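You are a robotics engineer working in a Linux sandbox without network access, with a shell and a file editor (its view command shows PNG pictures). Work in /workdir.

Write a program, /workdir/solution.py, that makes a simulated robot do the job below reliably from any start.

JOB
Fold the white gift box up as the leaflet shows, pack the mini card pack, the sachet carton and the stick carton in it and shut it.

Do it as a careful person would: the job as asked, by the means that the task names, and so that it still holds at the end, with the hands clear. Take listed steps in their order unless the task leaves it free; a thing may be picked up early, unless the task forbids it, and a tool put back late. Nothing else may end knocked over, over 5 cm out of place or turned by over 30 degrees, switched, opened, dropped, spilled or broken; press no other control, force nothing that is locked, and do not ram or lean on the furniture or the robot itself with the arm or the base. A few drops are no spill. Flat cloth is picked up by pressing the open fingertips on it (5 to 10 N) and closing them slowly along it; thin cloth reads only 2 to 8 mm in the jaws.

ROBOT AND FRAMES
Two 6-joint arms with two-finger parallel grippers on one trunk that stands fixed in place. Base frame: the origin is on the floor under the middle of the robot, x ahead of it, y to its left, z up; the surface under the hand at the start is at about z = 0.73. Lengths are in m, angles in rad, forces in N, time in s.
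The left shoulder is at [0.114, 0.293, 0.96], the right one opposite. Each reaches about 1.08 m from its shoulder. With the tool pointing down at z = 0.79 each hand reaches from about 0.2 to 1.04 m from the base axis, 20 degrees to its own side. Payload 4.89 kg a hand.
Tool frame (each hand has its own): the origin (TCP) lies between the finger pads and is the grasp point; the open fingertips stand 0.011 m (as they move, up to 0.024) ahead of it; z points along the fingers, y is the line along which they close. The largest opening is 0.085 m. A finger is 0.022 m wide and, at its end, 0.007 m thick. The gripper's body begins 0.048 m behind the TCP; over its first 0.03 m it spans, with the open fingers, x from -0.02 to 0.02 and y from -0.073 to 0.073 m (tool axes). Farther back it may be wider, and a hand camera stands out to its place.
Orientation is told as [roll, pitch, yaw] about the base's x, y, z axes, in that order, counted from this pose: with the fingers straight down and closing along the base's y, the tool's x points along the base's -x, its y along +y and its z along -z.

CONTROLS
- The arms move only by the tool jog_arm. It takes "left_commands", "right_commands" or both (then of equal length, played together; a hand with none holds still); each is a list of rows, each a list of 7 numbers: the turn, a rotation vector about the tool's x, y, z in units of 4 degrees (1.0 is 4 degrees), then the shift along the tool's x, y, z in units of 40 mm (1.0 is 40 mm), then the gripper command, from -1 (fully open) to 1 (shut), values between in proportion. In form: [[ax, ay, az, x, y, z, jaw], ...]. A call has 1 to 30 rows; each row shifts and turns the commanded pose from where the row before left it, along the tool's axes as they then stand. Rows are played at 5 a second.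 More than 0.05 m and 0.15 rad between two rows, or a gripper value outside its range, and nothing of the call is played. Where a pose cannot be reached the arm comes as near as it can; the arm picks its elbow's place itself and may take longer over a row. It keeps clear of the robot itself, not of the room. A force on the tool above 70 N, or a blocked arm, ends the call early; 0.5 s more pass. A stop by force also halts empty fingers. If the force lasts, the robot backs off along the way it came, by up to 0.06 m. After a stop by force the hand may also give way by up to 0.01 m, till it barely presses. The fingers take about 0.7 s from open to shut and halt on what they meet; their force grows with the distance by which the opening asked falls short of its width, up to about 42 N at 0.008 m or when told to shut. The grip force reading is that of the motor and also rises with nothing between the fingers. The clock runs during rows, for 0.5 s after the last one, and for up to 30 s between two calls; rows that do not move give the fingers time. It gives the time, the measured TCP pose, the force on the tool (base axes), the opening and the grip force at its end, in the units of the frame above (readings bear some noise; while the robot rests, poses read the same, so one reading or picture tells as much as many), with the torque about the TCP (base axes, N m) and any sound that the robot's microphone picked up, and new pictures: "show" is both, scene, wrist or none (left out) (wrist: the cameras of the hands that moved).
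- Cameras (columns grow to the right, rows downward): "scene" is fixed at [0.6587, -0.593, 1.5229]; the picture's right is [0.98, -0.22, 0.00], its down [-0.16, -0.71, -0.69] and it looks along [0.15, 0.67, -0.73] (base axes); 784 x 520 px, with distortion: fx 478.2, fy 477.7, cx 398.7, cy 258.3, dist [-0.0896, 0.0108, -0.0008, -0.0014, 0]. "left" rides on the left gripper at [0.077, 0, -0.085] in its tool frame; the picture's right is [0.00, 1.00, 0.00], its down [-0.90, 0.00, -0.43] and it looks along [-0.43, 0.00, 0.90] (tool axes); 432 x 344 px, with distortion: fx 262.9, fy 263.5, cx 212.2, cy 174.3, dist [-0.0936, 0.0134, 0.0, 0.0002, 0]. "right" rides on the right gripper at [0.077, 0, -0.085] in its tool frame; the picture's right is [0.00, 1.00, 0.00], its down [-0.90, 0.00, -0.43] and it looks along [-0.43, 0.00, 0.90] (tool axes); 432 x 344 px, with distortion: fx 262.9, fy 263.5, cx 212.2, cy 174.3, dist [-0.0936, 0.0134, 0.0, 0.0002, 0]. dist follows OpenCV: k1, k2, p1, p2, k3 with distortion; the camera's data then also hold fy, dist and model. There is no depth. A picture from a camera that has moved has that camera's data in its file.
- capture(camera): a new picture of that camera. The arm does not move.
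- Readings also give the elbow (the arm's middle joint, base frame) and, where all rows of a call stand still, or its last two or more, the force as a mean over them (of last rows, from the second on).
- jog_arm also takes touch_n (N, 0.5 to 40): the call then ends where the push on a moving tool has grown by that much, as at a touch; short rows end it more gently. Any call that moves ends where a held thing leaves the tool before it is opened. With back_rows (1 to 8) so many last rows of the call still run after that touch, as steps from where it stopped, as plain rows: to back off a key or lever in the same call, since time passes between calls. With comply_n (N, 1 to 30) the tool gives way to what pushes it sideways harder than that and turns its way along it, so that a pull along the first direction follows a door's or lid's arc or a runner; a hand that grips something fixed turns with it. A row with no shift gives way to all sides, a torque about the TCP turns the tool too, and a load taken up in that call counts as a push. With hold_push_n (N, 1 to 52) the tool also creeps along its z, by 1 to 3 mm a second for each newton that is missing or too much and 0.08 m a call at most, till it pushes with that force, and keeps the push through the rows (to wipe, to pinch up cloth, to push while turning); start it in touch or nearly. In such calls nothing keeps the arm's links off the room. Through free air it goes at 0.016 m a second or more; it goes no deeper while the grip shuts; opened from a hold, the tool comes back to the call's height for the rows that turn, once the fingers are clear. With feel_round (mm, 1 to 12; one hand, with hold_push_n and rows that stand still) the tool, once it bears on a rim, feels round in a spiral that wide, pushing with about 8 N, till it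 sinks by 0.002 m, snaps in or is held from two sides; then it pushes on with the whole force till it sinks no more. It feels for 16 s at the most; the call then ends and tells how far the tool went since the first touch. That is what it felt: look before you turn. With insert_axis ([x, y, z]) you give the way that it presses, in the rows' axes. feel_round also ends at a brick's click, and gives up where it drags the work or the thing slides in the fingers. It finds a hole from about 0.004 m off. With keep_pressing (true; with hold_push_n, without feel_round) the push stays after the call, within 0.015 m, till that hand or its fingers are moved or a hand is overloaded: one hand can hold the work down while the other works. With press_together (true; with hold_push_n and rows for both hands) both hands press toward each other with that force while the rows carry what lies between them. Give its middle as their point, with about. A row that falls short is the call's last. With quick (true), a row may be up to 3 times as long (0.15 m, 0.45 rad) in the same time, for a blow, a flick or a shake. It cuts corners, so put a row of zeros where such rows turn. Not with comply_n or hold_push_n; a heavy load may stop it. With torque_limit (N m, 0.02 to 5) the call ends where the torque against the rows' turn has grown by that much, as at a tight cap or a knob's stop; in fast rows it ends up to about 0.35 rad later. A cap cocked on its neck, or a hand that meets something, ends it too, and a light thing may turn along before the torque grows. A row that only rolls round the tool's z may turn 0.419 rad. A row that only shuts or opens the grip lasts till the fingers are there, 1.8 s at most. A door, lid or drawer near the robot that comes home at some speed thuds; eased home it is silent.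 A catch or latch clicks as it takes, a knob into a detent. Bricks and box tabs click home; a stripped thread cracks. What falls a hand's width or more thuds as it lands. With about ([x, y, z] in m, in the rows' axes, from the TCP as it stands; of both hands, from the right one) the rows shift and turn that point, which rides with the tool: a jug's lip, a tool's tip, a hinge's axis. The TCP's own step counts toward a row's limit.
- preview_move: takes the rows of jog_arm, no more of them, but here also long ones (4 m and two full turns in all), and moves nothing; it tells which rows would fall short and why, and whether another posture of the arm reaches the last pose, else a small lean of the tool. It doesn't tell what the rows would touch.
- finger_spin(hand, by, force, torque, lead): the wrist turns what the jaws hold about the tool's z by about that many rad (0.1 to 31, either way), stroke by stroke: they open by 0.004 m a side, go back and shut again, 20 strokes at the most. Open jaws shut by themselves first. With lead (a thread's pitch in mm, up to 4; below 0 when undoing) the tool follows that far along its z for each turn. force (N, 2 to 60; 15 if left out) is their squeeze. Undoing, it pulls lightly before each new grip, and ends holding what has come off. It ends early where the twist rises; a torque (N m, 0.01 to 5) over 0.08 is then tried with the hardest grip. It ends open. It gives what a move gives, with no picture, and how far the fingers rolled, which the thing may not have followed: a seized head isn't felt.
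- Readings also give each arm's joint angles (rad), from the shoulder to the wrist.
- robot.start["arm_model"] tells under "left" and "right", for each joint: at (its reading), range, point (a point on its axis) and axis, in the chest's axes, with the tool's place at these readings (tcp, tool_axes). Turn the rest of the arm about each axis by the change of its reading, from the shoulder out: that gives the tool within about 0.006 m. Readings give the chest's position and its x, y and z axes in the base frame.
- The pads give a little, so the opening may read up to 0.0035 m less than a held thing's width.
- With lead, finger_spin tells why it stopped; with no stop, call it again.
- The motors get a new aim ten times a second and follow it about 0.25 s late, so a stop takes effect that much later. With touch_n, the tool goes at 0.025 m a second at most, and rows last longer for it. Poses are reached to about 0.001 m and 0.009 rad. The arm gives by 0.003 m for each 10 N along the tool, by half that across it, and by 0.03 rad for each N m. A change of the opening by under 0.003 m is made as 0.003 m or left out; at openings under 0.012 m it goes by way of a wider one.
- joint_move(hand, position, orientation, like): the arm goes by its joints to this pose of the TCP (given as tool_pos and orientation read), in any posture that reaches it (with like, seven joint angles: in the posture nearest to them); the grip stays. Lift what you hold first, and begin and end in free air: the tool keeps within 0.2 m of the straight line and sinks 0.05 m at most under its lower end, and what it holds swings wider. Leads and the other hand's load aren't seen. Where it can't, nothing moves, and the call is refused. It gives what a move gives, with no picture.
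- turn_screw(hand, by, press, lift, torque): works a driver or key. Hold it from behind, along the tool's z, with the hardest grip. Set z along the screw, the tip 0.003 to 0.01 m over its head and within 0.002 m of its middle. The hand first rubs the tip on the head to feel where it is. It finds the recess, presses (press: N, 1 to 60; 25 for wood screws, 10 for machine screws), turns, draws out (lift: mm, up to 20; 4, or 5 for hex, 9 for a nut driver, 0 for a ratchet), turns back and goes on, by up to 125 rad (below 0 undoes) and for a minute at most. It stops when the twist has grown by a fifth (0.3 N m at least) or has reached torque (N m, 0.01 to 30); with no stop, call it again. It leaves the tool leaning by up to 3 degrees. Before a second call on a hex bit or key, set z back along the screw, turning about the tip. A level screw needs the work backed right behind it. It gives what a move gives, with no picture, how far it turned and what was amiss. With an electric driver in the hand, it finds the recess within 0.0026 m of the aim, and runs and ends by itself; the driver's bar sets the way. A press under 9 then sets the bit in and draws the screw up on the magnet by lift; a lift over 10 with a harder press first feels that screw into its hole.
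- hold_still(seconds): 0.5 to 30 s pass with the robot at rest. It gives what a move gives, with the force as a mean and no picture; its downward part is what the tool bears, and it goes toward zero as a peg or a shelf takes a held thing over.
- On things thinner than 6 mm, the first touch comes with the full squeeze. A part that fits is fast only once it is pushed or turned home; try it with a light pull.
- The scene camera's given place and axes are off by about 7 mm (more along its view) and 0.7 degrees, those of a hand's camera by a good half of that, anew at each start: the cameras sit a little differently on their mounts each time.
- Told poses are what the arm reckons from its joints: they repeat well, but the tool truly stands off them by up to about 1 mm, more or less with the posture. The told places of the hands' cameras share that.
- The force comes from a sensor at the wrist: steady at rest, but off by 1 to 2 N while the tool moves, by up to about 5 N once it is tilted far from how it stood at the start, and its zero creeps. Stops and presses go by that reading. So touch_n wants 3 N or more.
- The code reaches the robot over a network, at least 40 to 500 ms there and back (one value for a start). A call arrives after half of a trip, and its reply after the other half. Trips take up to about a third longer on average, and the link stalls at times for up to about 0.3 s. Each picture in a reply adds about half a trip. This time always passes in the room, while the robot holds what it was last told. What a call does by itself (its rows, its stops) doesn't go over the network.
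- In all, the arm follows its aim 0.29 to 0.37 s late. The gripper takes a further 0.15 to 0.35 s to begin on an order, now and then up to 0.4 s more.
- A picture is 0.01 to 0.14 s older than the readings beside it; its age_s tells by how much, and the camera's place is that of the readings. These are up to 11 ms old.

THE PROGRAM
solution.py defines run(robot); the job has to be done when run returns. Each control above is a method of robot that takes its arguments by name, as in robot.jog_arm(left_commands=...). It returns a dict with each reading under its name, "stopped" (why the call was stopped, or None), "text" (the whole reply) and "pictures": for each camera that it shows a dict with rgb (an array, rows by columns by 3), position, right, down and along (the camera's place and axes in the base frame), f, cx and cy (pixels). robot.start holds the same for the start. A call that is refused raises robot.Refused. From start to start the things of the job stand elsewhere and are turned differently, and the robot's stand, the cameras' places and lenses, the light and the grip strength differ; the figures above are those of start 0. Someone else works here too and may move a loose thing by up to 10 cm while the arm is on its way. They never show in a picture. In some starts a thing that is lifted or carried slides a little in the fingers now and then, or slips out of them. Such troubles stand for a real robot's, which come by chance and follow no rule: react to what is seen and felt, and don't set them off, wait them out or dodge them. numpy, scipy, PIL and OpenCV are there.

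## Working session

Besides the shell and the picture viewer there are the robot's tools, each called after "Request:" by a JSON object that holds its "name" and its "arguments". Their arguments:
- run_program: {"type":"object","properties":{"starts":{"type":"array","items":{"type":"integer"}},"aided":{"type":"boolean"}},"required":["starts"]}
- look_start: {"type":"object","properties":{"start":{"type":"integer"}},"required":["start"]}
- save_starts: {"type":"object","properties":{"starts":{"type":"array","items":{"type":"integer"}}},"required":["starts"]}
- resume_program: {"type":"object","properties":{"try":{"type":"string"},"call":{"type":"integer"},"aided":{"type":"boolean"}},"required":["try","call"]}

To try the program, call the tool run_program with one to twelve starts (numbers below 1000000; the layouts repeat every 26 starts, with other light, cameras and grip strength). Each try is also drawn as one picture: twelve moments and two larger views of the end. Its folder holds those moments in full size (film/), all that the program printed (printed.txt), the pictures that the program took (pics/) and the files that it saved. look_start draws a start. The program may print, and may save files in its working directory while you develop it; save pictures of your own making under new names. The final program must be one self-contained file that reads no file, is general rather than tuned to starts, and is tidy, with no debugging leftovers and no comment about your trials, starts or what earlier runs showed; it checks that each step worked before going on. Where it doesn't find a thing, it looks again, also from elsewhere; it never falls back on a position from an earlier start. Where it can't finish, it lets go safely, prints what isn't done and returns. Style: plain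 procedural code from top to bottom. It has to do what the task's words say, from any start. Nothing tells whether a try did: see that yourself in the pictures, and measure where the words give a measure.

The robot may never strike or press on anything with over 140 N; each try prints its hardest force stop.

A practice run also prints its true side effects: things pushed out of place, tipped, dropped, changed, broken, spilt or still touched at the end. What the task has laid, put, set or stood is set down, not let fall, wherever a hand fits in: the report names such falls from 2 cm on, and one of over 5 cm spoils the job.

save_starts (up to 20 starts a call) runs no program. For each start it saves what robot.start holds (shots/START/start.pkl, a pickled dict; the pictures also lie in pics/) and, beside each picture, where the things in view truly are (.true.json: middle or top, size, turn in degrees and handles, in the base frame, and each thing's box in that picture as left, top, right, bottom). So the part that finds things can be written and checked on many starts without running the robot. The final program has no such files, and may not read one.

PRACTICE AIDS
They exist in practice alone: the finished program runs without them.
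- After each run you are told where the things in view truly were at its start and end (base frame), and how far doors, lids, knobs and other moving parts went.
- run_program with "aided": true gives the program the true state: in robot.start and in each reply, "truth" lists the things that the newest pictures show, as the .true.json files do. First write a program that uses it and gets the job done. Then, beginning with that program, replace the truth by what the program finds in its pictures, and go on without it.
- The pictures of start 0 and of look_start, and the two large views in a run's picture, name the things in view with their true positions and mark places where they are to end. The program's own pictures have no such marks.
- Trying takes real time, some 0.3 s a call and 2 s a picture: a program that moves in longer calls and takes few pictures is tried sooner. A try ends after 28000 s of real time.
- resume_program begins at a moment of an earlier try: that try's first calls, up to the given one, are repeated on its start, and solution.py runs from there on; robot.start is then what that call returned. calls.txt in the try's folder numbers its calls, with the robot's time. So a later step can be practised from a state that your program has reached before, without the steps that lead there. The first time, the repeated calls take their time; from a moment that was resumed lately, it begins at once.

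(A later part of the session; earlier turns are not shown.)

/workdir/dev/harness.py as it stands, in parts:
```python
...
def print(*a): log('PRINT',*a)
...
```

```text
truly, at the start (base frame, m): white gift box middle [0.78, 0.064, 0.731], turned 176.0 degrees; mini card pack middle [0.841, 0.441, 0.742], turned 130.0 degrees; white gift box inside top [0.78, 0.062, 0.733], turned 176.0 degrees; sachet carton middle [0.779, 0.39, 0.742], turned 129.0 degrees; stick carton middle [0.892, 0.484, 0.742], turned 131.0 degrees; white gift box right lid wing middle [0.645, -0.147, 0.731], turned to 0.0 degrees (shut 90.0, open 0.0); white gift box right back ear middle [0.642, -0.034, 0.731], turned to 0.0 degrees (shut 90.0, open 0.0); white gift box right side middle [0.65, 0.073, 0.731], turned to 0.0 degrees (shut 90.0, open 0.0); white gift box lid middle [0.764, -0.152, 0.731], turned to 0.0 degrees (shut 90.0, open 0.0); white gift box back wall middle [0.772, -0.047, 0.731], turned to -0.0 degrees (shut 90.0, open 0.0); white gift box lid flap middle [0.757, -0.253, 0.731], turned to 0.0 degrees (shut 90.0, open 0.0); white gift box right front ear middle [0.658, 0.181, 0.731], turned to -0.0 degrees (shut 90.0, open 0.0)
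truly, at the end (base frame, m): white gift box middle [0.739, -0.032, 0.731], turned -180.0 degrees; mini card pack middle [0.783, -0.028, 0.741], turned 180.0 degrees; white gift box inside top [0.739, -0.034, 0.733], turned -180.0 degrees; sachet carton middle [0.697, -0.029, 0.741], turned 180.0 degrees; stick carton middle [0.741, -0.087, 0.741], turned -180.0 degrees; white gift box lid middle [0.739, -0.039, 0.791], turned to 91.3 degrees (shut 90.0, open 0.0); white gift box wall top middle [0.739, 0.046, 0.79], turned to 89.5 degrees (shut 90.0, open 0.0); white gift box left lid wing middle [0.834, -0.035, 0.768], turned to 95.7 degrees (shut 90.0, open 0.0); white gift box lid flap middle [0.739, 0.038, 0.767], turned to 88.4 degrees (shut 90.0, open 0.0); white gift box back wall middle [0.74, -0.115, 0.761], turned to 87.8 degrees (shut 90.0, open 0.0); white gift box left back ear middle [0.812, -0.11, 0.761], turned to 89.5 degrees (shut 90.0, open 0.0); white gift box left side middle [0.841, -0.031, 0.761], turned to 89.3 degrees (shut 90.0, open 0.0); white gift box inner wall middle [0.739, 0.043, 0.761], turned to 89.8 degrees (shut 90.0, open 0.0); white gift box right lid wing middle [0.644, -0.036, 0.768], turned to 95.6 degrees (shut 90.0, open 0.0); white gift box front wall middle [0.739, 0.05, 0.761], turned to 89.5 degrees (shut 90.0, open 0.0); white gift box right back ear middle [0.667, -0.111, 0.761], turned to 89.5 degrees (shut 90.0, open 0.0)
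truly, parts that move: white gift box right lid wing turns from 90 (shut) to 0 (open) degrees: 0 at the start, 0 to 162 on the way, 95.6 at the end; white gift box right back ear turns from 90 (shut) to 0 (open) degrees: 0 at the start, -40.3 to 156.1 on the way, 89.5 at the end; white gift box right side turns from 90 (shut) to 0 (open) degrees: 0 at the start, 0 to 150 on the way, 89.3 at the end; white gift box lid turns from 90 (shut) to 0 (open) degrees: 0 at the start, -0.5 to 91.6 on the way, 91.3 at the end; white gift box back wall turns from 90 (shut) to 0 (open) degrees: -0 at the start, -0.1 to 90.4 on the way, 87.8 at the end; white gift box lid flap turns from 90 (shut) to 0 (open) degrees: 0 at the start, 0 to 134.7 on the way, 88.4 at the end; white gift box right front ear turns from 90 (shut) to 0 (open) degrees: -0 at the start, -40.3 to 154.9 on the way, 89.6 at the end; white gift box left lid wing turns from 90 (shut) to 0 (open) degrees: 0 at the start, 0 to 162.5 on the way, 95.7 at the end
The box is folded, packed and shut.
```

```bash
cd /workdir && cmp solution.py bak/final7/solution.py && echo identical && python3 -c "import ast;ast.parse(open('solution.py').read());print('parses')" && wc -l solution.py && grep -nE "open\(|pickle|imwrite|truth|np\.load|np\.save" solution.py || echo "no file access or truth use"
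```

```text
identical
parses
1540 solution.py
no file access or truth use
```

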